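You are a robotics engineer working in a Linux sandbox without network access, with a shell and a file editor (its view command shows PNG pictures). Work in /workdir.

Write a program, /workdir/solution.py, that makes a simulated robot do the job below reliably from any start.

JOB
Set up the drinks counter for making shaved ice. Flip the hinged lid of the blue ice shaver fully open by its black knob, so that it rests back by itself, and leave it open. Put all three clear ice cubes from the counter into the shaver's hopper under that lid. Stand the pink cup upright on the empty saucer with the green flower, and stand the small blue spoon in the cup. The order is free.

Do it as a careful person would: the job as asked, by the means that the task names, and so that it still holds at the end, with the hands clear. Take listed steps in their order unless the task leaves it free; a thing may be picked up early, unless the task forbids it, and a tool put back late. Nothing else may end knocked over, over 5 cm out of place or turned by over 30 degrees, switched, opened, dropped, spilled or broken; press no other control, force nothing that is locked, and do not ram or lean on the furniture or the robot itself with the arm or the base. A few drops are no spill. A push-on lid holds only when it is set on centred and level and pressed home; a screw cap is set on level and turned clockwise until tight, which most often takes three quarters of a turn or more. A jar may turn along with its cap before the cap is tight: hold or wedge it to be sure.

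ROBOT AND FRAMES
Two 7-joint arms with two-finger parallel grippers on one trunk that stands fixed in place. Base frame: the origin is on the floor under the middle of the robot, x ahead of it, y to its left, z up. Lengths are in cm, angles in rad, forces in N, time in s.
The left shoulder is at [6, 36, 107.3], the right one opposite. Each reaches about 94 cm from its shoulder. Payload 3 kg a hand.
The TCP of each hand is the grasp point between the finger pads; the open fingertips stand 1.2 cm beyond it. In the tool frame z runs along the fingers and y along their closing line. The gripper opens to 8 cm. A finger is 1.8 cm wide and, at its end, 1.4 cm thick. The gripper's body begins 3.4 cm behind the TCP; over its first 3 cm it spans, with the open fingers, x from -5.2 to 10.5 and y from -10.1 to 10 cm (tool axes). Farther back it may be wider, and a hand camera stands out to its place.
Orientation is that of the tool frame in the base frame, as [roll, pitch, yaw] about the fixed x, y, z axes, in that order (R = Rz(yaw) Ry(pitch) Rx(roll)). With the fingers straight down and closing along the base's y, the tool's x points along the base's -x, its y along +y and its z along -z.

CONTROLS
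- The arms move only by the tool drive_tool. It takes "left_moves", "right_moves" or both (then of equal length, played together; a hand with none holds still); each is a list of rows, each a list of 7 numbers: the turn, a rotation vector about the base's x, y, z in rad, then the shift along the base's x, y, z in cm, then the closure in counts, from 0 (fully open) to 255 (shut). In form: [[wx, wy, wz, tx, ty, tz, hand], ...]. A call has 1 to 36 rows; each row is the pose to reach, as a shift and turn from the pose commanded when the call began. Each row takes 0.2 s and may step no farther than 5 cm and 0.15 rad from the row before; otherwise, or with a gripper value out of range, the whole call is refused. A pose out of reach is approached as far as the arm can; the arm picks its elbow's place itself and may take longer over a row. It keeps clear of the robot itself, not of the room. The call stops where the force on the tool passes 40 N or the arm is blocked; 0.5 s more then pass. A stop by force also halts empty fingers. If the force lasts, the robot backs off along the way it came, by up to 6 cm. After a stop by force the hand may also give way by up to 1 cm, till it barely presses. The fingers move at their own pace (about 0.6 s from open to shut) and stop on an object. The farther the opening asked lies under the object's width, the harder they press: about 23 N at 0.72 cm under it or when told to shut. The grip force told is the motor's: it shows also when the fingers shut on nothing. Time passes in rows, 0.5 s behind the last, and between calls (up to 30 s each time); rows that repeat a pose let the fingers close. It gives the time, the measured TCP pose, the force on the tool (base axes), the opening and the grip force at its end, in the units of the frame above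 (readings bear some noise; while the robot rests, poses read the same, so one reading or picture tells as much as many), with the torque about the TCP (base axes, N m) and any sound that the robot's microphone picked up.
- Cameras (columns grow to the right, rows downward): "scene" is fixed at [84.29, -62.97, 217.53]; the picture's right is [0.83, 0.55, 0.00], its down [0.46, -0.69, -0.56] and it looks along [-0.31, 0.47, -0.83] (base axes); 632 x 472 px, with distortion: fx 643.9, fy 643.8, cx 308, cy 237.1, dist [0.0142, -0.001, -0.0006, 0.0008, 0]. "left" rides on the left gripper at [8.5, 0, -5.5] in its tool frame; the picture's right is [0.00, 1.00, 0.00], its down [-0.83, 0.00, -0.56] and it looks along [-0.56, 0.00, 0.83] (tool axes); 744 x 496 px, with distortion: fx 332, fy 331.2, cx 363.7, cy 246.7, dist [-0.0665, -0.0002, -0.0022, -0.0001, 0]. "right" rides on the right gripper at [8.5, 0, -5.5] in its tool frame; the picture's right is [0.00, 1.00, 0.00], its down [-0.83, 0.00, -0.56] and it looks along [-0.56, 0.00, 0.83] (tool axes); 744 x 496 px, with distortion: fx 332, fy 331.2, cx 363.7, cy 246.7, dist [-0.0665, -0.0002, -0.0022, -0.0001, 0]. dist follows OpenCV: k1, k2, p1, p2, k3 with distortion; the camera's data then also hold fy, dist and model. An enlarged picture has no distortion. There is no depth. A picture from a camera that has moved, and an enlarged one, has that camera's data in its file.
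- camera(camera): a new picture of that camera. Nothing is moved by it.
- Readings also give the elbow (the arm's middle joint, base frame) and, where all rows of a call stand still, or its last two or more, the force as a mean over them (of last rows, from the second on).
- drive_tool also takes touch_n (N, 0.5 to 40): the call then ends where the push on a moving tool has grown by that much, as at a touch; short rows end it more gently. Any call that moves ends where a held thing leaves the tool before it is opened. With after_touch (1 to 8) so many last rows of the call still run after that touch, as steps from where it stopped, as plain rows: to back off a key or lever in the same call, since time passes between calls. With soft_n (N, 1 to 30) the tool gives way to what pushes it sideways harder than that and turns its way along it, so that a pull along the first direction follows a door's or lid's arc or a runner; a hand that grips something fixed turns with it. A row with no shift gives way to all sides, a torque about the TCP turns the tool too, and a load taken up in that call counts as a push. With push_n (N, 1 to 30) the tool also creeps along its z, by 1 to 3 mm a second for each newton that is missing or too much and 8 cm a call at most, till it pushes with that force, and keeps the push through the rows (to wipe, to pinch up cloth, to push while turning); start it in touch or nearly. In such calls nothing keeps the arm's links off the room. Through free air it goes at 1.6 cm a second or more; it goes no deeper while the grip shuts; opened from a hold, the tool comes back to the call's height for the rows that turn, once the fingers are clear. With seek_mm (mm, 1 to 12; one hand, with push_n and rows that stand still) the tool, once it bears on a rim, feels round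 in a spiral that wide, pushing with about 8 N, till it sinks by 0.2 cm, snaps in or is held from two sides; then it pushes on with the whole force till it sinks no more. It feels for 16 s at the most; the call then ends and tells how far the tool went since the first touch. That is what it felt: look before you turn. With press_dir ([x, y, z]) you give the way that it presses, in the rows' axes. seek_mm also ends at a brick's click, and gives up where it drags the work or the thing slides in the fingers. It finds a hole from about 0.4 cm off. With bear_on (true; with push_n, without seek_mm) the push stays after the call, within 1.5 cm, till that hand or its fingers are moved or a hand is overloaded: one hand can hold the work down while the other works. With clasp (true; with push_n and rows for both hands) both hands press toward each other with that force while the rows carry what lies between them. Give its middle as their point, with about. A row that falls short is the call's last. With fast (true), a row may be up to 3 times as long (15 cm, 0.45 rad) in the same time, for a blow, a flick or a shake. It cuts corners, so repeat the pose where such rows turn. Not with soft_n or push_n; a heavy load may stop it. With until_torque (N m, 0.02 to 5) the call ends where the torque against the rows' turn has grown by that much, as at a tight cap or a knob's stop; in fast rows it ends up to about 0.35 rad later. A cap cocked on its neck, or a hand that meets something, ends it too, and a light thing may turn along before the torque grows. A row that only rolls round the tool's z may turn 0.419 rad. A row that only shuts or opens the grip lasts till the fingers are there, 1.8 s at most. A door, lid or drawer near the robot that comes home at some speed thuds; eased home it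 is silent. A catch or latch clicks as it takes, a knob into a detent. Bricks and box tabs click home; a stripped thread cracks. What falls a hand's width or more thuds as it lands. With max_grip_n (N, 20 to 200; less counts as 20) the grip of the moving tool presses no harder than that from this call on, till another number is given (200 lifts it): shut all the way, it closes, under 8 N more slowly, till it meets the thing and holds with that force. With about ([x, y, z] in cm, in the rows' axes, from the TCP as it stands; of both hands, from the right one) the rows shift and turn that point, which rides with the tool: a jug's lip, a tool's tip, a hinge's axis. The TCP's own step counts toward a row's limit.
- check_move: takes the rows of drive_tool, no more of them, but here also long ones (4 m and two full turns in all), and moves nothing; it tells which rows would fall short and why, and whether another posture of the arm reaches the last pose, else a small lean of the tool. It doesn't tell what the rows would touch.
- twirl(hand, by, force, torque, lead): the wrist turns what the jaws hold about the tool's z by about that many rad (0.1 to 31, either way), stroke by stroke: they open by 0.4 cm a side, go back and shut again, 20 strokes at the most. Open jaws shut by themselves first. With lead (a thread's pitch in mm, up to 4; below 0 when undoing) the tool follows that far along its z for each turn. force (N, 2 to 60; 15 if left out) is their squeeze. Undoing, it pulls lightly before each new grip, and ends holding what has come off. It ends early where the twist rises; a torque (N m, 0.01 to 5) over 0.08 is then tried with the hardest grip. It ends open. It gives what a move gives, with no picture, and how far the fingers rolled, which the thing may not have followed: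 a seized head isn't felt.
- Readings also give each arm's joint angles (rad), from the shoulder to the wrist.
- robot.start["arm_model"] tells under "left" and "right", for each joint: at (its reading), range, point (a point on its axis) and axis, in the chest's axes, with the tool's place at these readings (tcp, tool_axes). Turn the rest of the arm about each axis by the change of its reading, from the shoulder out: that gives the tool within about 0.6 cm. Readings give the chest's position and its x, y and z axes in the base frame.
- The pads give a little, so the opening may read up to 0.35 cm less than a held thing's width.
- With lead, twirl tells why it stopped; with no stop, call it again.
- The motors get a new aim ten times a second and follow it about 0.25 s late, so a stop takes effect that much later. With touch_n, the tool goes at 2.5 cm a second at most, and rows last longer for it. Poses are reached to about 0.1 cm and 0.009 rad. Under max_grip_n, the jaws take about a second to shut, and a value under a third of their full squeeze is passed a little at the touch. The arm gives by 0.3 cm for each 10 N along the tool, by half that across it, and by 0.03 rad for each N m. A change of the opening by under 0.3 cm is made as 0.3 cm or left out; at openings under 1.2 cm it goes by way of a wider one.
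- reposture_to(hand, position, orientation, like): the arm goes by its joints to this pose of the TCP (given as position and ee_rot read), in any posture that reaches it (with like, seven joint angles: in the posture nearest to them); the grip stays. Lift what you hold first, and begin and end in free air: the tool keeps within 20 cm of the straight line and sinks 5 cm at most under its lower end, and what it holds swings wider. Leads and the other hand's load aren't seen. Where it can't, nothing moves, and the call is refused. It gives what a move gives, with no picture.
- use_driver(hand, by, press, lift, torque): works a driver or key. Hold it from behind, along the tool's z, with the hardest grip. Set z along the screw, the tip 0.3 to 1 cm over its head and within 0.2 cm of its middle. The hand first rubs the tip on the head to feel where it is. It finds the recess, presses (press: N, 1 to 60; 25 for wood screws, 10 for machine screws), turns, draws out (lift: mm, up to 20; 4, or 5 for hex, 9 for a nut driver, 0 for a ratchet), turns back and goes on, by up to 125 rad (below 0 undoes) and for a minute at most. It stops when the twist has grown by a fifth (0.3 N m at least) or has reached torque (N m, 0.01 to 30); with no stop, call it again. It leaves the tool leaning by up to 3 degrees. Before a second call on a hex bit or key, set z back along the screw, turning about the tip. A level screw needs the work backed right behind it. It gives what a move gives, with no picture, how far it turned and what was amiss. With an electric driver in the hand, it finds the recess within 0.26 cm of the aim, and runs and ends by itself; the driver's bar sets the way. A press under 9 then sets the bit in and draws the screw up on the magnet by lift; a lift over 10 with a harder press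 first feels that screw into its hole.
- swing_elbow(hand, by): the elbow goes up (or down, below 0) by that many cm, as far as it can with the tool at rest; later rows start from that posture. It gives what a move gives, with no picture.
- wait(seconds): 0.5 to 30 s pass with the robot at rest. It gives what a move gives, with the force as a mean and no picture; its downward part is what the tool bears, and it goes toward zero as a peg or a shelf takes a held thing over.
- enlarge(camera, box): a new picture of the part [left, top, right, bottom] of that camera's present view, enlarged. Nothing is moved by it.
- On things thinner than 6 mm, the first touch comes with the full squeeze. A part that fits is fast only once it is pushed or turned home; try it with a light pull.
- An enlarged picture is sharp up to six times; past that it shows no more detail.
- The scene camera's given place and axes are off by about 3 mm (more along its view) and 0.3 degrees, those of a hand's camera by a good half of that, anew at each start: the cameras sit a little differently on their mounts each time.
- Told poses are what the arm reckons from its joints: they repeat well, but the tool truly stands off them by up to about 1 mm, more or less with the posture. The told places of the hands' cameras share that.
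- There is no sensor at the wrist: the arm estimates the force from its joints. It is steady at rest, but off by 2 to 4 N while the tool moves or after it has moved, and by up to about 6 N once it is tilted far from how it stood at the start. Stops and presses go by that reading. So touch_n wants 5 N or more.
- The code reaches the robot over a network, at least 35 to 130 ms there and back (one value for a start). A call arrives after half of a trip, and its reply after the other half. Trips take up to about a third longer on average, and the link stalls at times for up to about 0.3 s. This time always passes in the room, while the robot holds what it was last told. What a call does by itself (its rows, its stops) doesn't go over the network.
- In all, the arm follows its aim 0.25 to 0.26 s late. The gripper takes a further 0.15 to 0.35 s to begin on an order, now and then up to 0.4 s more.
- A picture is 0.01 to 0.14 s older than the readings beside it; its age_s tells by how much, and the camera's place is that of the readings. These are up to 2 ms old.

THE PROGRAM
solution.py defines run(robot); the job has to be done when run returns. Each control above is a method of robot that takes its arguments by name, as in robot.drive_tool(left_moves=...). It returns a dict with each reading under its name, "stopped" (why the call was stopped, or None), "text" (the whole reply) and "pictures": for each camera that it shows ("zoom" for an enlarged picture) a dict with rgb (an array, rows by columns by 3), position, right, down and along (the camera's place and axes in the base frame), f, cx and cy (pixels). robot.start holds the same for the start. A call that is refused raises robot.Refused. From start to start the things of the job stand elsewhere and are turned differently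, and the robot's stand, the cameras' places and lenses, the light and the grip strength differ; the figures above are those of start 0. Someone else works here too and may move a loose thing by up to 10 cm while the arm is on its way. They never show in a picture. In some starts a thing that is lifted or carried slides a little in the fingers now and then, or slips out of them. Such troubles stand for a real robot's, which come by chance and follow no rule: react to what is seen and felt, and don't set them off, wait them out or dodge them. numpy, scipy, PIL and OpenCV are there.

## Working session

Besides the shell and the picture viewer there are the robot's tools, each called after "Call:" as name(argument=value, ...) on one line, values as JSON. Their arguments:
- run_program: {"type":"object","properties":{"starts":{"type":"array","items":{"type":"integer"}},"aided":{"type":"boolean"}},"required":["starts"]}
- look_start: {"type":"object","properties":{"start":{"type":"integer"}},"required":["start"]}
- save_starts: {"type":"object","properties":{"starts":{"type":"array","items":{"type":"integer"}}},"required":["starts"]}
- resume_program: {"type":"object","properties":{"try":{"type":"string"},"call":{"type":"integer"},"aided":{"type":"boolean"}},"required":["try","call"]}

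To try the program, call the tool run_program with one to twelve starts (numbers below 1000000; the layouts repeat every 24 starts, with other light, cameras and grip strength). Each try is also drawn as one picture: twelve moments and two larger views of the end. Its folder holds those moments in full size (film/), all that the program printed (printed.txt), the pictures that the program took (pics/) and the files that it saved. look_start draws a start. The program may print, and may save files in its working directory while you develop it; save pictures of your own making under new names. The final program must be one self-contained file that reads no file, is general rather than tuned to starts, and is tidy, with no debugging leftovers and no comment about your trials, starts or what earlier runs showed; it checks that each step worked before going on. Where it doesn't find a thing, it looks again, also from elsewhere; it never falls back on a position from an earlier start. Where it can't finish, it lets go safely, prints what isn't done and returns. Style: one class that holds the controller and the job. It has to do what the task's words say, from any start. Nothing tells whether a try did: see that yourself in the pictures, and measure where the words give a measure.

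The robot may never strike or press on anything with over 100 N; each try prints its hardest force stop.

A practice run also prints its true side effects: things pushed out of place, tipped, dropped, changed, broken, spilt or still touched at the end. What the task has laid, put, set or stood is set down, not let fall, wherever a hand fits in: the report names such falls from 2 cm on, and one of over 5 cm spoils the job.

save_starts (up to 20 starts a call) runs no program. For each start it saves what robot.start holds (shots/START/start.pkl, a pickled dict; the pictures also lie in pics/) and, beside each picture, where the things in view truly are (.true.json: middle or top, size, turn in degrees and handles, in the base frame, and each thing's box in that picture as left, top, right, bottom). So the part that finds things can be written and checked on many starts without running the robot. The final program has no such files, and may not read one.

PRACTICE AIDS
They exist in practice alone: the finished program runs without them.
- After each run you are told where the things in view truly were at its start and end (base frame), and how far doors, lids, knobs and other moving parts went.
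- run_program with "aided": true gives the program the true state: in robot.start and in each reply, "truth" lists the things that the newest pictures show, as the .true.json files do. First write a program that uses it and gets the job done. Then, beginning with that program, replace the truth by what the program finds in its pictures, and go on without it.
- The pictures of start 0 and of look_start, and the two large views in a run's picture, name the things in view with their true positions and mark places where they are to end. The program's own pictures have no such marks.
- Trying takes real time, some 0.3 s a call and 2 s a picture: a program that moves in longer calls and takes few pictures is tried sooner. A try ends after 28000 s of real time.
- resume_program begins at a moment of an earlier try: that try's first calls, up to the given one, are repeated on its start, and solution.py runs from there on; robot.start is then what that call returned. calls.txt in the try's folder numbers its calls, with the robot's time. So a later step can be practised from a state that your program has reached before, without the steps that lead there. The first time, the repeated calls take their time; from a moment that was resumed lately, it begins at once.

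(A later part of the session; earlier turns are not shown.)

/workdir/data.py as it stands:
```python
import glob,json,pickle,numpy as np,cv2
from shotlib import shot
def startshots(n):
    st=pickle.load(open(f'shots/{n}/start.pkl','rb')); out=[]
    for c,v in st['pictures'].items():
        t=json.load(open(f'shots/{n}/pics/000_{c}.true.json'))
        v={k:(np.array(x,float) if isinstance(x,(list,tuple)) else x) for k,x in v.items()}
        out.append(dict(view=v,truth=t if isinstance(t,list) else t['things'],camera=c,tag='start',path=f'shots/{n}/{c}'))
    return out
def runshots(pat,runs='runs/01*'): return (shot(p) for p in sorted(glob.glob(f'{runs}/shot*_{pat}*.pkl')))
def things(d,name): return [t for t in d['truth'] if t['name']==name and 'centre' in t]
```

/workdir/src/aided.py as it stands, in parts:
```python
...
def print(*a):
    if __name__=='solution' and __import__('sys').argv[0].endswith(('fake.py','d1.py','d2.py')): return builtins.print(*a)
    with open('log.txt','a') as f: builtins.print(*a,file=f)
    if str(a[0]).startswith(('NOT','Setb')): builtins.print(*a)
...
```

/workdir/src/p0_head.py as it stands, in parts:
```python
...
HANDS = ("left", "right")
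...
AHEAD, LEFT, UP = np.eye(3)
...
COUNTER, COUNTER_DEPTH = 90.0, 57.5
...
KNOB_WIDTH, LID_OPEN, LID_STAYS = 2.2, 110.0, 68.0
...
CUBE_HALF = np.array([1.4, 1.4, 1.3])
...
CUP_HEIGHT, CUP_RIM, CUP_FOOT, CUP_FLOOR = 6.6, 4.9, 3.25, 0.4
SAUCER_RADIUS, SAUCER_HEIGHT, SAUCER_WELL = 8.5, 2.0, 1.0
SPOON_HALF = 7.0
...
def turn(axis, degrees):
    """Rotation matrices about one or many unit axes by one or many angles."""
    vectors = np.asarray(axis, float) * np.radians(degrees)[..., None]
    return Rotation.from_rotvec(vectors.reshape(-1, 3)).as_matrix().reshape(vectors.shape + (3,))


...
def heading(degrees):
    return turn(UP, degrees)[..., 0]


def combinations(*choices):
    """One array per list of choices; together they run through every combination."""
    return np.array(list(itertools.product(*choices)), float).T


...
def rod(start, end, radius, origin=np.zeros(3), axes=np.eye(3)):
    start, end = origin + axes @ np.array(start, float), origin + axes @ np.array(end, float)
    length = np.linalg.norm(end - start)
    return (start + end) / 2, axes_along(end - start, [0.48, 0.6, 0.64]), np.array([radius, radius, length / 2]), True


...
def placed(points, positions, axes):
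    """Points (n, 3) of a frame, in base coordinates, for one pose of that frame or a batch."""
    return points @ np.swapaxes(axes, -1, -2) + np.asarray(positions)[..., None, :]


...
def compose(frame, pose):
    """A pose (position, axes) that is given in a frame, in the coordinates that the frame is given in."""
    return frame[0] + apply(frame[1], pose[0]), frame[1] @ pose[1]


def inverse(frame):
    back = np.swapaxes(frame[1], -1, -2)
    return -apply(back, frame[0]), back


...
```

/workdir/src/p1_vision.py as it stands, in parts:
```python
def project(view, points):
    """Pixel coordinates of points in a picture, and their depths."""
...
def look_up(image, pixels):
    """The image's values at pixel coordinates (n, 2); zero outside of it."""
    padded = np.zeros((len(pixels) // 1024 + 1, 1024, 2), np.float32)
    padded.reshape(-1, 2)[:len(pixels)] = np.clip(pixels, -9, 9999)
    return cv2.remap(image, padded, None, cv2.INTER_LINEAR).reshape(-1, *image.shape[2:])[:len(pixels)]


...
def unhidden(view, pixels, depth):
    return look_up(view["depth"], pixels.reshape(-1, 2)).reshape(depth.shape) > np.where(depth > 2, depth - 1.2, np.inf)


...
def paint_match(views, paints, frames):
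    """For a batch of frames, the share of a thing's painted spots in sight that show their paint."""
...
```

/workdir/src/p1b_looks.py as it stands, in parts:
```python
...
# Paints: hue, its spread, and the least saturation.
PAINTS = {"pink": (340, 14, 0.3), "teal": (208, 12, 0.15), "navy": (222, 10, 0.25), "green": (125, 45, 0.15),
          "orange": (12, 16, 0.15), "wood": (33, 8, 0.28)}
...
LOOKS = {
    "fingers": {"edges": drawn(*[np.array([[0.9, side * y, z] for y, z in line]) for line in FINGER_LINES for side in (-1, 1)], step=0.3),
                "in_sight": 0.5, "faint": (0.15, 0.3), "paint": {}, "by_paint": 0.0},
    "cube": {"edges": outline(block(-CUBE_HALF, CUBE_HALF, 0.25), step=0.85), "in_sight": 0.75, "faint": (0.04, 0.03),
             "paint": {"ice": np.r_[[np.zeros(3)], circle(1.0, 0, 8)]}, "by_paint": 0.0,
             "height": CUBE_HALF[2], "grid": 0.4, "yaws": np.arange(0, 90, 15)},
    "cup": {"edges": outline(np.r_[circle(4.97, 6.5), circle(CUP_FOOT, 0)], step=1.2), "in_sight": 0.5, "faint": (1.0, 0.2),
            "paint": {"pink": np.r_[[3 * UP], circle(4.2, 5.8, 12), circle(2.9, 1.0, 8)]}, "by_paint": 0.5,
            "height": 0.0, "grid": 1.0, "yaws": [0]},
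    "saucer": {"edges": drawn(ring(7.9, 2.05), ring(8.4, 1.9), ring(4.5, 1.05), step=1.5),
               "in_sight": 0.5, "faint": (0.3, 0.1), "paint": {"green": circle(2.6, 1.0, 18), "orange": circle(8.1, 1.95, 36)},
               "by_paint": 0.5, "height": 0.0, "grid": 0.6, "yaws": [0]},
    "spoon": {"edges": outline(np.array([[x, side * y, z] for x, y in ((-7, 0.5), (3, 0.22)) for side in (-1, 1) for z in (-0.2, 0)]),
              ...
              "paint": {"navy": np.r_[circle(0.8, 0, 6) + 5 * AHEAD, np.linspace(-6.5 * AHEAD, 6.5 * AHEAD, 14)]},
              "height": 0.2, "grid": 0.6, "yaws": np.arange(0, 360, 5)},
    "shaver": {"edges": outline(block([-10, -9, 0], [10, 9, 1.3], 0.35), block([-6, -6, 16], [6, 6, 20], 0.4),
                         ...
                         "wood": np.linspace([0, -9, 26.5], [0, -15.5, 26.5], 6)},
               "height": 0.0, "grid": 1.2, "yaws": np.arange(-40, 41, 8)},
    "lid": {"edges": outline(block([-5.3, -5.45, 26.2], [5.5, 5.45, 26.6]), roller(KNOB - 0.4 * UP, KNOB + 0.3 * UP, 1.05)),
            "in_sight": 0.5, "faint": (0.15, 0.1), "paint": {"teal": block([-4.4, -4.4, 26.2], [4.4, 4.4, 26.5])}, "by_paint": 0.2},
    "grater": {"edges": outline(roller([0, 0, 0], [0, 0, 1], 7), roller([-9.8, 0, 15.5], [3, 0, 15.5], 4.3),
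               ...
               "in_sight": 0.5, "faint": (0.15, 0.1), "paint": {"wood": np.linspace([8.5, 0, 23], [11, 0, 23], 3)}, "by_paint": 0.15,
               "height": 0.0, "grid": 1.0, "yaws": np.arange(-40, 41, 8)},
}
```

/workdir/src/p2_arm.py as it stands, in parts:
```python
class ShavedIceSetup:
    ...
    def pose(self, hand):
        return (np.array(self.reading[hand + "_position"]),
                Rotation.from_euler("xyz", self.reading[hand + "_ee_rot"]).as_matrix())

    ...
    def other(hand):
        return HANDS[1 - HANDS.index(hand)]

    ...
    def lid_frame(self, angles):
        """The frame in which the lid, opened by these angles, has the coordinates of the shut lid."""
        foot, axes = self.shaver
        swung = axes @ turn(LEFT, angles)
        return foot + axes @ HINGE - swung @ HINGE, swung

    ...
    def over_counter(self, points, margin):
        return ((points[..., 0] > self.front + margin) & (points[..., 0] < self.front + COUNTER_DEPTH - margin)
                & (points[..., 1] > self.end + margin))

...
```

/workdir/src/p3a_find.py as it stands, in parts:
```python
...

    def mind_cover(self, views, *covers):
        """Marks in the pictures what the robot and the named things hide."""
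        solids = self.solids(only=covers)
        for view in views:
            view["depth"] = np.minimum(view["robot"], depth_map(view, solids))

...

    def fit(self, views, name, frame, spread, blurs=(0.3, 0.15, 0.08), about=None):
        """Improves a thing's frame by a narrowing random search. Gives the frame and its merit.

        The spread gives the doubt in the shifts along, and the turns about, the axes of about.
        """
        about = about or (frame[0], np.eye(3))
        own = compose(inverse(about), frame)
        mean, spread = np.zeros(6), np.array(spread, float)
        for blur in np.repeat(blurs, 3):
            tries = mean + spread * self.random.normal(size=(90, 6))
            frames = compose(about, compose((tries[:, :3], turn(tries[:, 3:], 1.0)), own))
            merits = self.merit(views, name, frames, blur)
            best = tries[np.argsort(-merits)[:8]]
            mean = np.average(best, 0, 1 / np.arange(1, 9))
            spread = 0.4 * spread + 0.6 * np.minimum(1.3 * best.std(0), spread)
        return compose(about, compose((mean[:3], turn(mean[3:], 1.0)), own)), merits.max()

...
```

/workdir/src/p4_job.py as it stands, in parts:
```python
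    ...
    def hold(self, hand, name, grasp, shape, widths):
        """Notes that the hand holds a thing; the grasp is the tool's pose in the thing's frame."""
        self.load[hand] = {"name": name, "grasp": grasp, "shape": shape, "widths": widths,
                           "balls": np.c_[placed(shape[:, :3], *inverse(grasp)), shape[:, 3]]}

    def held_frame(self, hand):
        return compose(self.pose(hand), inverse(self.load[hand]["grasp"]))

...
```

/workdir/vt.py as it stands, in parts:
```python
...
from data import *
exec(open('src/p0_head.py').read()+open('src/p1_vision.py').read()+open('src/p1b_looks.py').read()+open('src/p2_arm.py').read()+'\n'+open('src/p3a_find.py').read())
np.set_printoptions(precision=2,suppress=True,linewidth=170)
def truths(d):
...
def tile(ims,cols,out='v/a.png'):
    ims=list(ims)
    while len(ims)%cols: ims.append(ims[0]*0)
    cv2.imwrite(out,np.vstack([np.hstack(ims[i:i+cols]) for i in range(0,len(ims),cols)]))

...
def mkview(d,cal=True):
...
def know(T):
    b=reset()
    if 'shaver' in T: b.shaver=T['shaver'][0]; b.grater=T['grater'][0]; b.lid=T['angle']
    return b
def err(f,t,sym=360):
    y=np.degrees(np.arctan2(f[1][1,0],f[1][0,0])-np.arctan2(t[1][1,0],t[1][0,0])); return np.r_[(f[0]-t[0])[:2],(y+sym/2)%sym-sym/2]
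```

View /workdir/v/a.png

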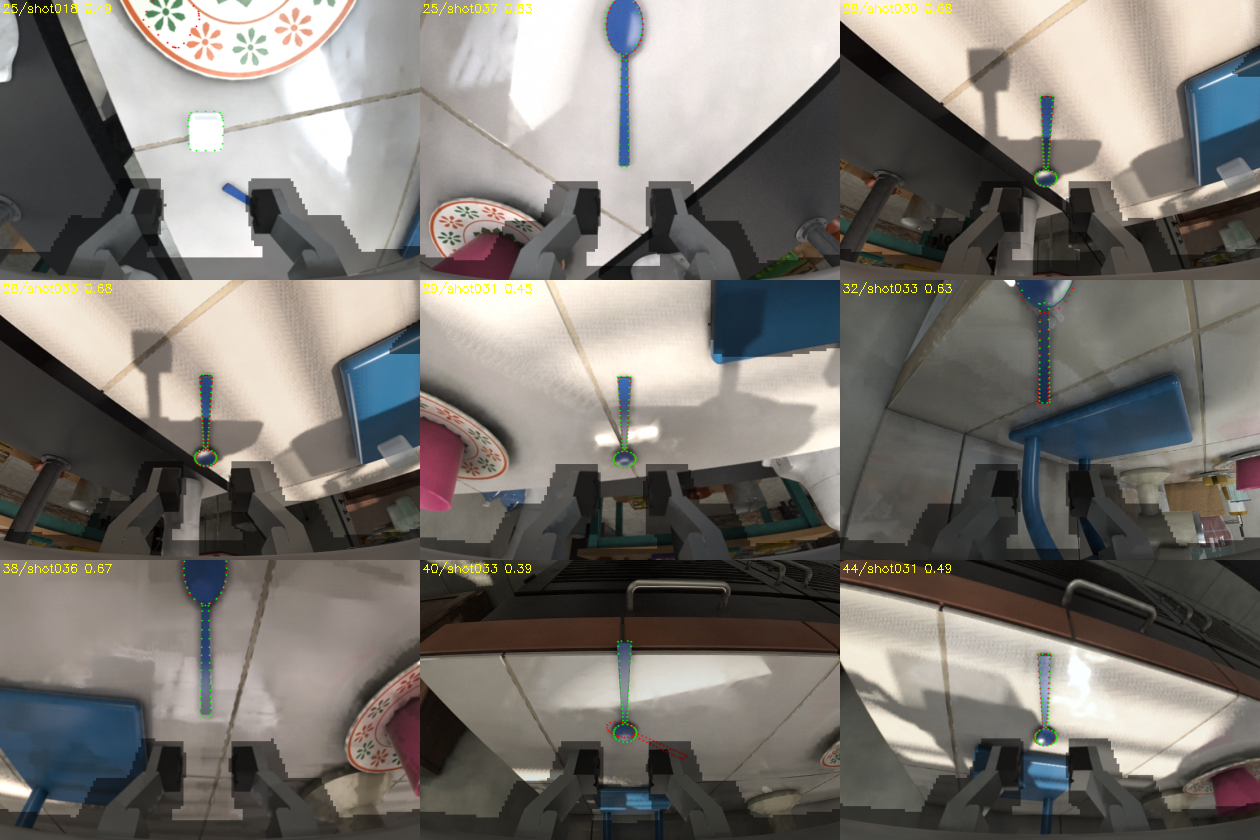

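```bash
cd /workdir && python3 - <<'E'
s=open('src/p3a_find.py').read()
i=s.index('    def fit(')
s=s[:i]+'''    def fit(self, views, name, frame, spread, blurs=(0.3, 0.15, 0.08), about=None, first_tries=90):
        """Improves a thing's frame by a narrowing random search. Gives the frame and its merit.

        The spread gives the doubt in the shifts along, and the turns about, the axes of about.
        """
        about = about or (frame[0], np.eye(3))
        own = compose(inverse(about), frame)
        mean, spread, count = np.zeros(6), np.array(spread, float), first_tries
        for blur in np.repeat(blurs, 3):
            tries = mean + spread * np.r_[np.zeros((1, 6)), self.random.normal(size=(count, 6))]
            merits = self.merit(views, name, compose(about, compose((tries[:, :3], turn(tries[:, 3:], 1.0)), own)), blur)
            best = tries[np.argsort(-merits)[:8]]
            mean, count = np.average(best, 0, 1 / np.arange(1, 9) ** 2), 90
            spread = 0.35 * spread + 0.65 * np.minimum(1.3 * best.std(0), spread)
        return compose(about, compose((mean[:3], turn(mean[3:], 1.0)), own)), merits.max()

    def ground(self, points, margin=0.0):
        """How far the shaver's foot or the saucer would raise a thing at these places."""
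        height = np.zeros(len(points))
        if self.shaver is not None:
            height[np.all(np.abs((points - self.shaver[0]) @ self.shaver[1])[:, :2] < np.add([10, 9], margin), 1)] = 1.4
        if self.saucer is not None:
            height[np.linalg.norm(points[:, :2] - self.saucer[:2], axis=1) < SAUCER_RADIUS - 2 + 3 * margin] = SAUCER_WELL
        return height

    def search(self, views, name, near=None, count=3, bare_counter=False):
        """Tries a thing all over the counter, or near a place. Gives the best frames with their merits."""
        looks = LOOKS[name]
        low, high = ((18, -45), (95, 55)) if near is None else (near[:2] - 16, near[:2] + 16)
        x, y = np.meshgrid(*[np.arange(a, b, looks["grid"]) for a, b in zip(low, high)])
        places = np.c_[x.ravel(), y.ravel(), np.full(x.size, COUNTER + looks["height"])]
        if self.front is not None:
            places = places[self.over_counter(places, 0.0)]
        if bare_counter:
            places = places[self.ground(places, 1.0) == 0]
        elif name in ("cube", "cup", "spoon"):
            places[:, 2] += self.ground(places)
        if not len(places):
            return []
        paint, (anchor, *_) = next(iter(looks["paint"].items()))
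        shown = paint_match(views, {paint: anchor[None] * UP}, (places, np.eye(3)))
        places = places[np.argsort(-shown)[:np.clip(np.sum(shown > 0.2), 1, 24000 // len(looks["yaws"]))]]
        axes = np.tile(turn(UP, looks["yaws"]), (len(places), 1, 1))
        positions = np.repeat(places, len(looks["yaws"]), 0) - axes @ (anchor * [1, 1, 0])
        merits = np.concatenate([self.merit(views, name, (positions[part], axes[part]), 0.5 * looks["grid"])
                                 for part in np.array_split(np.arange(len(axes)), len(axes) // 3000 + 1)])
        found = []
        while len(found) < count and merits.max() > -1:
            best = np.argmax(merits)
            found.append(self.refit(views, name, (positions[best], axes[best])))
            merits[np.linalg.norm(positions - positions[best], axis=1) < 2.5] = -1
        return sorted(found, key=lambda pair: -pair[1])

    def refit(self, views, name, frame):
        """Fits a thing that stands on its ground from a rough frame."""
        grid, yaws = LOOKS[name]["grid"], LOOKS[name]["yaws"]
        return self.fit(views, name, frame, [0.6 * grid, 0.6 * grid, 0, 0, 0, np.ptp(yaws[:2]) / 2], grid * np.array([0.4, 0.2, 0.1]))

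    def find(self, views, name, guesses=(), near=None):
        """The frame in which the pictures show a thing, or None. Guesses are favoured a little."""
        fitted = [self.refit(views, name, guess) for guess in guesses if guess is not None]
        found = [(frame, merit + 0.1) for frame, merit in fitted] + self.search(views, name, near)
        frame, merit = max(found, key=lambda pair: pair[1], default=(None, 0))
        return frame if merit > LOOKS[name]["sure"] else None

    def find_counter(self, views):
        """The counter's front edge and its right end are where the light top ends above the dark floor."""
        def edge(places, across, along, span):
            points = COUNTER * UP + places[:, None, None] * across + span[:, None] * along
            total = count = 0
            for view in views:
                light = np.log(cv2.GaussianBlur(view["rgb"][..., 1].astype(np.float32), (0, 0), 0.8) + 12)
                inner, outer = project(view, points + 0.8 * across), project(view, points - 0.2 * across)
                seen = unhidden(view, *inner) & unhidden(view, *outer)
                step = look_up(light, inner[0].reshape(-1, 2)) - look_up(light, outer[0].reshape(-1, 2))
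                total, count = total + np.sum(np.clip(step, -0.5, 0.5).reshape(seen.shape) * seen, 1), count + seen.sum(1)
            return places[np.argmax(total / np.maximum(count, len(span)))]

        x, y, _ = self.shaver[0]
        self.front = edge(np.arange(14, x - 12, 0.5), AHEAD, LEFT, y + np.arange(-10, 50))
        self.end = edge(y - np.arange(9, 45, 0.5), LEFT, AHEAD, self.front + np.arange(1, 45))

    def find_shaver(self, views):
        """Refits the shaver and measures its lid. Gives how far the shaver was from where it was thought to be."""
        was = self.shaver
        self.mind_cover(views, "grater")
        self.shaver, merit = self.fit(views, "shaver", was, [0.3, 0.3, 0, 0, 0, 0.7])
        if merit < LOOKS["shaver"]["sure"]:
            self.shaver = self.find(views, "shaver", near=was[0]) or was
        angles = np.arange(-3, LID_OPEN + 8, 0.5)
        merits = self.merit(views, "lid", self.lid_frame(angles), 0.2)
        if merits.max() < LOOKS["lid"]["sure"]:
            raise RuntimeError("the lid was not seen")
        self.lid = np.clip(angles[np.argmax(merits)], 0, LID_OPEN)

    def find_cubes(self, views, near=None, bare_counter=True):
        """Frames and merits of what look like cubes, the likeliest first."""
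        self.mind_cover(views, *MACHINES, "cup")
        found = []
        for frame, merit in self.search(views, "cube", near, 6, bare_counter):
            merit -= 0.1 * sum(np.linalg.norm(frame[0] - place) < 1.5 for place in self.false_cubes)
            if merit > LOOKS["cube"]["sure"] and all(np.linalg.norm(frame[0] - other[0]) > 2.3 for other, _ in found):
                found.append((frame, merit))
        return sorted(found, key=lambda pair: -pair[1])

    def find_cup_and_saucer(self, views, near=None):
        self.mind_cover(views, *MACHINES)
        self.cup = self.find(views, "cup", near=near)
        self.mind_cover(views, *MACHINES, "cup")
        guesses = [(np.r_[place[:2], COUNTER], np.eye(3)) for place in (self.saucer, self.cup and self.cup[0]) if place is not None]
        saucer = self.find(views, "saucer", guesses, near)
        self.saucer = saucer and saucer[0]

    def find_leaning_spoon(self, views):
        """The frame of the spoon if it leans in the cup, else None."""
        self.mind_cover(views, *MACHINES)
        bearing, slope = combinations(np.arange(0, 360, 4), [38, 43, 48])
        axes = turn(UP, bearing) @ turn(LEFT, slope)
        positions = self.cup[0] + 2.9 * heading(bearing) + 0.25 * UP - SPOON_HALF * axes[..., 0]
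        best = np.argmax(self.merit(views, "spoon", (positions, axes), 0.3))
        frame, merit = self.fit(views, "spoon", (positions[best], axes[best]), [0.3, 0.3, 0.15, 2, 2, 4], (0.25, 0.12))
        return frame if merit > LOOKS["spoon"]["sure"] - 0.1 else None

'''
open('src/p3a_find.py','w').write(s)
s=open('src/p1b_looks.py').read()
s=s.replace('"navy": (222, 10, 0.25)','"navy": (224, 13, 0.14)')
s=s.replace('"height": CUBE_HALF[2],','"sure": 0.55, "height": CUBE_HALF[2],').replace('"height": 0.0, "grid": 1.0, "yaws": [0]','"sure": 0.58, "height": 0.0, "grid": 1.0, "yaws": [0]').replace('"height": 0.0, "grid": 0.6','"sure": 0.4, "height": 0.0, "grid": 0.6').replace('"height": 0.2,','"sure": 0.48, "height": 0.2,').replace('"height": 0.0, "grid": 1.2','"sure": 0.25, "height": 0.0, "grid": 1.2').replace('"by_paint": 0.2}','"by_paint": 0.2, "sure": 0.3}').replace('"height": 0.0, "grid": 1.0, "yaws": np','"sure": 0.3, "height": 0.0, "grid": 1.0, "yaws": np')
s='MACHINES = ("shaver", "legs", "hopper", "lid", "grater")\n'+s
open('src/p1b_looks.py','w').write(s)
E
cat > t8.py <<'E'
from vt import *
import sys
def lean_merit(b,views):
    LOOKS['spoon']['sure']=-9; fit=b.fit; box_=[]
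    b.fit=lambda *a,**k:(box_.append(fit(*a,**k)) or box_[-1]); b.find_leaning_spoon(views); del b.fit; LOOKS['spoon']['sure']=0.48; return box_[-1]
for run in sorted(glob.glob('runs/010_*'))[int(sys.argv[1])::2]:
    S=list(runshots('',run)); out=run[-2:]
    for i,d in enumerate(S):
        if d['tag']=='shaver':
            T=truths(d); b=know(T); vs=[mkview(x) for x in S[i:i+2] if x['tag'].startswith('shaver')]; b.find_shaver(vs)
            out+=' lid %.1f/%.1f %s %.2f'%(b.lid,T['angle'],err(b.shaver,T['shaver'][0]).round(1),b.merit(vs,'lid',b.lid_frame(np.array([b.lid])),0.2)[0])
    print(out); out='   '
    T0={}
    for i,d in enumerate(S):
        T=truths(d); T0.update(T)
        if d['tag']=='cupdone' or (i==len(S)-1):
            vs=[mkview(x) for x in ([d] if d['tag']=='cupdone' else S[-2:])]; b=know(T0); b.saucer=T0['saucer'][0][0]+[0.2,0.2,0]; b.find_cup_and_saucer(vs,b.saucer)
            if b.cup is None or b.saucer is None: out+=' MISS %s %s'%(b.cup is None,b.saucer is None); continue
            f,m=lean_merit(b,vs); out+=' |%s c%.1f s%.1f %s %.2f'%(d['tag'][:4],np.linalg.norm(b.cup[0]-T0['cup'][0][0]),np.linalg.norm(b.saucer-T0['saucer'][0][0]),'IN' if T0['spoon'][0][0][2]>94 else 'out',m)
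    print(out,flush=True)
E
export OMP_NUM_THREADS=1; (python3 t8.py 0 > c1.out 2>&1 &  python3 t8.py 1 > c2.out 2>&1; wait); cat c1.out c2.out
```

```text
25 lid 0.0/-0.0 [ 0.2 -0.  -0.8] 0.74 lid 73.0/74.1 [ 0.1  0.  -0.6] 0.68 lid 109.0/110.0 [ 0.1  0.  -0.7] 0.75
    |cupd c0.1 s0.1 out 0.03 |cupd c0.1 s0.1 IN 0.65 |over c0.2 s0.1 IN 0.42
28 lid 0.0/-0.0 [-0.  -0.2 -0.9] 0.56 lid 110.0/108.3 [-0.  -0.2 -0.5] 0.53
    |cupd c0.1 s0.1 IN 0.51 |over c0.2 s0.2 IN 0.19
32 lid 0.0/-0.0 [ 0.1 -0.  -0.4] 0.69 lid 86.5/86.9 [ 0.2 -0.1 -0.7] 0.75 lid 107.5/110.0 [ 0.3  0.  -0.5] 0.77
    |cupd c0.0 s0.2 out 0.04 |cupd c0.1 s0.1 IN 0.58 |over c0.2 s0.2 IN 0.40
39 lid 1.0/-0.0 [0.3 0.  0.1] 0.56 lid 94.5/96.1 [0.3 0.  0. ] 0.64 lid 108.0/110.0 [ 0.3 -0.   0.1] 0.60
    |cupd c0.2 s0.2 out 0.04 |cupd c0.1 s0.1 IN 0.53 |over c0.1 s0.2 IN 0.31
41 lid 0.0/-0.0 [ 0.   0.1 -0.4] 0.54 lid 110.0/109.6 [-0.1  0.1 -0.3] 0.59
    |cupd c0.2 s0.1 out 0.04 |cupd c0.0 s0.2 IN 0.47 |over c0.1 s0.2 IN 0.15
45 lid 0.0/-0.0 [-0.1 -0.1  0.2] 0.57 lid 70.5/71.9 [-0. -0. -0.] 0.59 lid 109.5/110.0 [-0.1 -0.1  0.2] 0.66
    |cupd c0.1 s0.3 out 0.03 |cupd c0.1 s0.3 IN 0.66 |over c0.3 s0.5 IN 0.33
27 lid 1.0/-0.0 [-0.  -0.1 -0.6] 0.72 lid 73.0/74.5 [-0.1  0.1 -0.2] 0.70 lid 109.0/110.0 [-0.1  0.1 -0.2] 0.79
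    |cupd c0.2 s0.3 out 0.03 |cupd c0.2 s0.3 IN 0.79 |over c0.3 s0.3 IN 0.36
29 lid 1.0/-0.0 [-0.2  0.1 -0. ] 0.59 lid 110.0/109.5 [-0.2  0.1  0.1] 0.53
    |cupd c0.2 s0.2 out 0.03 |cupd c0.2 s0.3 IN 0.61 |over c0.4 s0.4 IN 0.32
38 lid 0.0/-0.0 [ 0.  -0.1  0. ] 0.55 lid 110.0/109.9 [-0.  -0.1  0. ] 0.56
    |cupd c0.3 s0.4 out 0.06 |cupd c0.1 s0.2 IN 0.46 |over c0.2 s0.4 IN 0.19
40 lid 0.5/-0.0 [ 0.1  0.  -0.4] 0.66 lid 91.0/89.1 [-0.   0.1  0.1] 0.69 lid 110.0/110.0 [-0.   0.1 -0. ] 0.63
    |cupd c0.1 s0.3 out 0.04 |cupd c0.1 s0.2 IN 0.56 |over c0.2 s0.1 IN 0.29
44 lid 0.5/-0.0 [ 0.1 -0.1 -0.5] 0.60 lid 108.5/109.3 [ 0.1 -0.2 -0.4] 0.57
    |cupd c0.1 s0.1 out 0.05 |cupd c0.1 s0.2 IN 0.51 |over c0.2 s0.2 IN 0.25
46 lid 0.0/-0.0 [ 0.1 -0.1 -0.2] 0.58 lid 73.0/72.4 [-0.  -0.1 -0.2] 0.70 lid 110.0/110.0 [-0.1 -0.1 -0.3] 0.51
    |cupd c0.1 s0.1 out 0.02 |cupd c0.2 s0.1 IN 0.47 |over c0.0 s0.2 IN 0.08
```

```bash
cd /workdir && python3 - <<'E'
s=open('src/p3a_find.py').read()
s=s.replace('''    def mind_cover(self, views, *covers):
        """Marks in the pictures what the robot and the named things hide."""
        solids = self.solids(only=covers)
''','''    def mind_cover(self, views, names=MACHINES, cup=None):
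        """Marks in the pictures what is hidden by the robot, the named things and a cup in the given frame."""
        solids = self.solids(only=names) + ([rod([0, 0, 1], [0, 0, CUP_HEIGHT], CUP_RIM - 0.6, *cup)] if cup else [])
''')
i=s.index('    def find_shaver')
s=s[:i]+'''    def find_shaver(self, views):
        """Refits the shaver, or looks for it round about, and measures the angle of its lid."""
        self.mind_cover(views, ["grater"])
        frame, merit = self.fit(views, "shaver", self.shaver, [0.3, 0.3, 0, 0, 0, 0.7])
        frame = frame if merit > LOOKS["shaver"]["sure"] else self.find(views, "shaver", near=self.shaver[0])
        if frame is None:
            raise RuntimeError("the shaver was not seen")
        self.shaver = frame
        angles = np.arange(-3, LID_OPEN + 8, 0.5)
        merits = self.merit(views, "lid", self.lid_frame(angles), 0.2)
        if merits.max() < LOOKS["lid"]["sure"]:
            raise RuntimeError("the lid was not seen")
        self.lid = np.clip(angles[np.argmax(merits)], 0, LID_OPEN)

    def find_cubes(self, views, near=None, bare_counter=True):
        """Frames and merits of what look like cubes, the likeliest first."""
        self.mind_cover(views, cup=self.cup)
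        found = []
        for frame, merit in self.search(views, "cube", near, 6, bare_counter):
            merit -= 0.1 * sum(np.linalg.norm(frame[0] - place) < 1.5 for place in self.false_cubes)
            if merit > LOOKS["cube"]["sure"] and all(np.linalg.norm(frame[0] - other[0]) > 2.3 for other, _ in found):
                found.append((frame, merit))
        return sorted(found, key=lambda pair: -pair[1])

    def find_cup(self, views, near=None):
        self.mind_cover(views)
        return self.find(views, "cup", near=near)

    def find_saucer(self, views, cup, near=None):
        """The middle of the saucer's foot, or None. The cup may stand on it and hide the flower."""
        self.mind_cover(views, cup=cup)
        guesses = [(np.r_[place[:2], COUNTER], np.eye(3)) for place in (self.saucer, cup and cup[0]) if place is not None]
        frame = self.find(views, "saucer", guesses, near)
        return frame and frame[0]

    def find_lying_spoon(self, views, near=None):
        self.mind_cover(views, cup=self.cup)
        lying = self.spoon is not None and self.spoon[1][2, 2] > 0.99
        return self.find(views, "spoon", [self.spoon] if lying else [], near)

    def find_leaning_spoon(self, views):
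        """The frame of the spoon if it leans in the cup, else None."""
        self.mind_cover(views)
        bearing, slope = combinations(np.arange(0, 360, 4), [38, 43, 48])
        axes = turn(UP, bearing) @ turn(LEFT, slope)
        positions = self.cup[0] + 2.9 * heading(bearing) + 0.25 * UP - SPOON_HALF * axes[..., 0]
        best = np.argmax(self.merit(views, "spoon", (positions, axes), 0.3))
        frame, merit = self.fit(views, "spoon", (positions[best], axes[best]), [0.3, 0.3, 0.15, 2, 2, 4], (0.25, 0.12))
        return frame if merit > LOOKS["spoon"]["sure"] / 2 else None

    def find_load(self, views, hand):
        """Measures how the held thing has slid and pivoted in the fingers. Gives how far it has strayed."""
        load, was, tool = self.load[hand], self.held_frame(hand), self.pose(hand)
        name, about = load["name"], (tool[0], was[1] if load["name"] == "spoon" else tool[1])
        self.mind_cover(views, ["shaver", "lid", "grater"])
        still = self.fit(views, name, was, [0.12, 0.08, 0.12, 1, 2, 1], (0.2, 0.1), about)
        slid = self.fit(views, name, was, LOOKS[name]["play"], (0.5, 0.25, 0.1), about, first_tries=2000)
        frame, merit = slid if slid[1] > still[1] + 0.06 else still
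        if merit < 0.6 * LOOKS[name]["sure"]:
            return 0.0
        self.hold(hand, name, compose(inverse(frame), tool), load["shape"], load["widths"])
        return np.linalg.norm(placed(load["shape"][:, :3], *frame) - placed(load["shape"][:, :3], *was), axis=1).max()

'''
open('src/p3a_find.py','w').write(s)
s=open('src/p1b_looks.py').read()
s=s.replace('"sure": 0.55,','"play": [0.5, 0, 0.5, 0, 12, 0], "sure": 0.55,').replace('"sure": 0.58,','"play": [0.5, 0.1, 0.7, 2, 16, 2], "sure": 0.58,').replace('"sure": 0.48,','"play": [3.5, 0.05, 0.3, 0, 18, 1], "sure": 0.48,')
open('src/p1b_looks.py','w').write(s)
s=open('vt.py').read()
s=s.replace("open('src/p3a_find.py').read())","open('src/p3a_find.py').read()+open('src/p4_job.py').read())")
open('vt.py','w').write(s)
E
cat > t9.py <<'E'
from vt import *
import sys
rng=np.random.default_rng(1)
for tag,name in (('overhopper','cube'),('cupheld','cup'),('spoonheld','spoon')):
  out=name
  for run in sorted(glob.glob('runs/010_*'))[int(sys.argv[1])::2]:
    S=list(runshots('',run)); T0={}
    for i,d in enumerate(S):
        T=truths(d); T0.update(T)
        if d['tag']!=tag: continue
        h=d['camera']; vs=[mkview(x) for x in S[i:i+3] if x['tag'].startswith(tag) and x['camera']!='scene' and abs(x['t']-d['t'])<1]
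        b=know(T0); L=d['load'][h]; tcp=d['poses'][h][0]; c=min(T0[name],key=lambda c:np.linalg.norm(c[0]-tcp)); res=[]
        for trial in range(2):
            b.load={k:None for k in HANDS}; b.load[h]=dict(L); was=b.held_frame(h)
            if trial:
                ab=(tcp,was[1] if name=='spoon' else d['poses'][h][1]); sh={'cube':[.6,0,.4,15],'cup':[0,0,-1,25],'spoon':[5,0,0,20]}[name]; sg=rng.choice([-1,1],2)
                f=compose(ab,compose((np.array(sh[:3])*sg[0],turn(LEFT,float(sh[3]*sg[1]))),compose(inverse(ab),was))); b.hold(h,name,compose(inverse(f),b.pose(h)),L['shape'],L['widths'])
            off=b.find_load(vs,h); f=b.held_frame(h); mid=f[0]+(3.3*f[1][:,2]-3.3*UP if name=='cup' else 0)
            res+=[np.linalg.norm(mid-c[0])]+([off,b.merit(vs,name,(f[0][None],f[1][None]),0.1)[0]] if not trial else [])
        out+=' |%s e%.1f o%.1f m%.2f e%.1f'%(run[-2:],*res)
        if name=='cup':
            b.saucer=T0['saucer'][0][0]+rng.normal(size=3)*[4,4,0]; s=b.find_saucer(vs,c,b.saucer); out+=' s%.1f'%(np.linalg.norm(s-T0['saucer'][0][0]) if s is not None else 99)
  print(out,flush=True)
E
export OMP_NUM_THREADS=1; (python3 t9.py 0 > c1.out 2>&1 &  python3 t9.py 1 > c2.out 2>&1; wait); cat c1.out c2.out
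```

```text
cube |25 e0.2 o0.4 m0.62 e0.3 |25 e1.7 o2.1 m0.55 e1.7 |25 e2.0 o2.2 m0.55 e1.9 |28 e0.1 o0.2 m0.46 e1.0 |28 e0.1 o0.3 m0.40 e1.5 |28 e0.2 o0.3 m0.45 e0.5 |32 e0.1 o0.2 m0.52 e0.2 |32 e0.1 o0.2 m0.42 e0.6 |32 e0.1 o0.2 m0.43 e1.1 |39 e0.3 o0.3 m0.49 e0.8 |39 e0.3 o0.6 m0.44 e0.7 |39 e0.2 o0.3 m0.53 e0.2 |41 e0.1 o0.2 m0.54 e0.7 |41 e0.0 o0.2 m0.39 e0.3 |41 e0.2 o0.2 m0.48 e1.1 |45 e0.1 o0.3 m0.60 e0.3 |45 e0.0 o0.3 m0.35 e0.6 |45 e0.2 o0.2 m0.57 e1.4
cup |25 e0.2 o0.4 m0.71 e0.2 s0.1 |28 e0.1 o0.5 m0.75 e0.1 s0.4 |32 e0.2 o0.5 m0.79 e0.2 s0.2 |39 e0.3 o0.4 m0.77 e0.3 s0.2 |41 e0.1 o0.5 m0.79 e0.1 s0.2 |45 e0.1 o0.4 m0.75 e0.0 s0.2
spoon |25 e0.2 o0.4 m0.86 e5.4 |28 e0.2 o0.4 m0.69 e4.5 |32 e0.2 o0.1 m0.89 e4.7 |39 e0.2 o0.2 m0.82 e8.8 |41 e0.1 o0.6 m0.52 e2.5 |45 e0.1 o0.1 m0.87 e4.8
cube |27 e0.1 o0.4 m0.57 e0.5 |27 e1.5 o2.9 m0.51 e1.1 |27 e0.1 o0.1 m0.40 e0.6 |29 e0.1 o0.1 m0.67 e0.6 |29 e0.2 o0.2 m0.45 e1.3 |29 e0.1 o0.3 m0.50 e0.2 |38 e0.2 o0.3 m0.57 e0.4 |38 e0.1 o0.3 m0.42 e0.4 |38 e0.1 o0.1 m0.62 e0.4 |40 e0.0 o0.2 m0.44 e0.9 |40 e0.1 o0.3 m0.43 e0.7 |40 e0.0 o0.3 m0.52 e1.1 |44 e0.2 o0.2 m0.70 e0.2 |44 e0.1 o0.2 m0.39 e0.4 |44 e0.1 o0.2 m0.49 e0.8 |46 e0.2 o0.4 m0.64 e0.4 |46 e1.6 o2.0 m0.51 e1.5 |46 e0.2 o0.4 m0.59 e0.3
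cup |27 e0.0 o0.2 m0.68 e0.1 s0.2 |29 e0.1 o0.3 m0.69 e0.1 s0.3 |38 e0.1 o0.8 m0.73 e0.3 s0.1 |38 e0.2 o0.7 m0.69 e0.3 s0.3 |40 e0.2 o0.5 m0.78 e0.2 s0.1 |44 e0.1 o0.5 m0.75 e0.2 s0.1 |46 e0.2 o0.7 m0.79 e0.2 s0.2
spoon |27 e0.2 o0.4 m0.67 e3.8 |29 e0.4 o0.8 m0.65 e5.5 |38 e0.1 o0.4 m0.67 e1.5 |40 e0.3 o0.2 m0.66 e5.5 |44 e0.6 o0.6 m0.66 e1.7 |46 e0.1 o0.1 m0.72 e5.9
```

```bash
cd /workdir && ls -la . src && cat build.sh && wc -l src/*.py
```

```text
.:
total 236
drwxr-xr-x  9 agent agent  4096 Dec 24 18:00 .
drwxr-xr-x 22 root  root   4096 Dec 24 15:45 ..
-rwxr-xr-x  1 agent agent   114 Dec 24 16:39 build.sh
-rw-r--r--  1 agent agent   795 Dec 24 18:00 c1.out
-rw-r--r--  1 agent agent   478 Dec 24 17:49 c1.py
-rw-r--r--  1 agent agent   825 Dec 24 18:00 c2.out
-rw-r--r--  1 agent agent  1482 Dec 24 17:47 c2.py
-rw-r--r--  1 agent agent  1193 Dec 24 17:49 c3.py
-rw-r--r--  1 agent agent  1391 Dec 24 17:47 cal.py
-rw-r--r--  1 agent agent  1916 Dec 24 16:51 d1.py
-rw-r--r--  1 agent agent  1054 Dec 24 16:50 d2.py
-rw-r--r--  1 agent agent   673 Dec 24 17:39 data.py
-rw-r--r--  1 agent agent  2687 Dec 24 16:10 exlib.py
-rw-r--r--  1 agent agent  4463 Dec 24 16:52 fake.py
-rwxr-xr-x  1 agent agent   409 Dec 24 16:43 fakeall.sh
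drwxr-xr-x  2 agent agent  4096 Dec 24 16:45 fk
-rw-r--r--  1 agent agent  1932 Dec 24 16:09 k1.py
-rw-r--r--  1 agent agent   681 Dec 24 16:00 lsstarts.py
-rw-r--r--  1 agent agent  1159 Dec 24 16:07 m1.py
-rw-r--r--  1 agent agent   308 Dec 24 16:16 m2.py
-rw-r--r--  1 agent agent  1102 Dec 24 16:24 m3.py
-rw-r--r--  1 agent agent   757 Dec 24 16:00 mont.py
drwxr-xr-x  2 agent agent  4096 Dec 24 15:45 pics
drwxr-xr-x 23 agent agent  4096 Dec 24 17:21 runs
-rw-r--r--  1 agent agent   953 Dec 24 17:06 shotlib.py
drwxr-xr-x 26 agent agent  4096 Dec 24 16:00 shots
-rw-r--r--  1 agent agent 67405 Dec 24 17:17 solution.py
drwxr-xr-x  2 agent agent  4096 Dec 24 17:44 src
drwxr-xr-x  3 agent agent  4096 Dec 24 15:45 start0
-rw-r--r--  1 agent agent   898 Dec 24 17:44 t1.py
-rw-r--r--  1 agent agent  1033 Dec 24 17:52 t2.py
-rw-r--r--  1 agent agent  1153 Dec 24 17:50 t3.py
-rw-r--r--  1 agent agent  2007 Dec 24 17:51 t4.py
-rw-r--r--  1 agent agent   895 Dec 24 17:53 t5.py
-rw-r--r--  1 agent agent  1090 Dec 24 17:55 t6.py
-rw-r--r--  1 agent agent  1140 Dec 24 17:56 t7.py
-rw-r--r--  1 agent agent  1359 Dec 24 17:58 t8.py
-rw-r--r--  1 agent agent  1608 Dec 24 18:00 t9.py
-rw-r--r--  1 agent agent  2156 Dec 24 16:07 util.py
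drwxr-xr-x  2 agent agent  4096 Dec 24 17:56 v
-rw-r--r--  1 agent agent   883 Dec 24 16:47 v1.py
-rw-r--r--  1 agent agent  3260 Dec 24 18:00 vt.py

src:
total 112
drwxr-xr-x 2 agent agent  4096 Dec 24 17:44 .
drwxr-xr-x 9 agent agent  4096 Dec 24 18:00 ..
-rw-r--r-- 1 agent agent  8086 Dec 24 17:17 aided.py
-rw-r--r-- 1 agent agent  8183 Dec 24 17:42 p0_head.py
-rw-r--r-- 1 agent agent  9254 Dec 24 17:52 p1_vision.py
-rw-r--r-- 1 agent agent  3926 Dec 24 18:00 p1b_looks.py
-rw-r--r-- 1 agent agent 20839 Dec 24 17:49 p2_arm.py
-rw-r--r-- 1 agent agent  2104 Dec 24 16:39 p3_look.py
-rw-r--r-- 1 agent agent 11448 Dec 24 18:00 p3a_find.py
-rw-r--r-- 1 agent agent 27678 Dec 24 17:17 p4_job.py
-rw-r--r-- 1 agent agent   819 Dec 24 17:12 x1.py
#!/bin/bash
cd /workdir/src; cat p0_head.py p1_vision.py p2_arm.py p3_look.py p4_job.py $@ > /workdir/solution.py
  119 src/aided.py
  184 src/p0_head.py
  173 src/p1_vision.py
   41 src/p1b_looks.py
  353 src/p2_arm.py
   32 src/p3_look.py
  182 src/p3a_find.py
  482 src/p4_job.py
   20 src/x1.py
 1586 total
```

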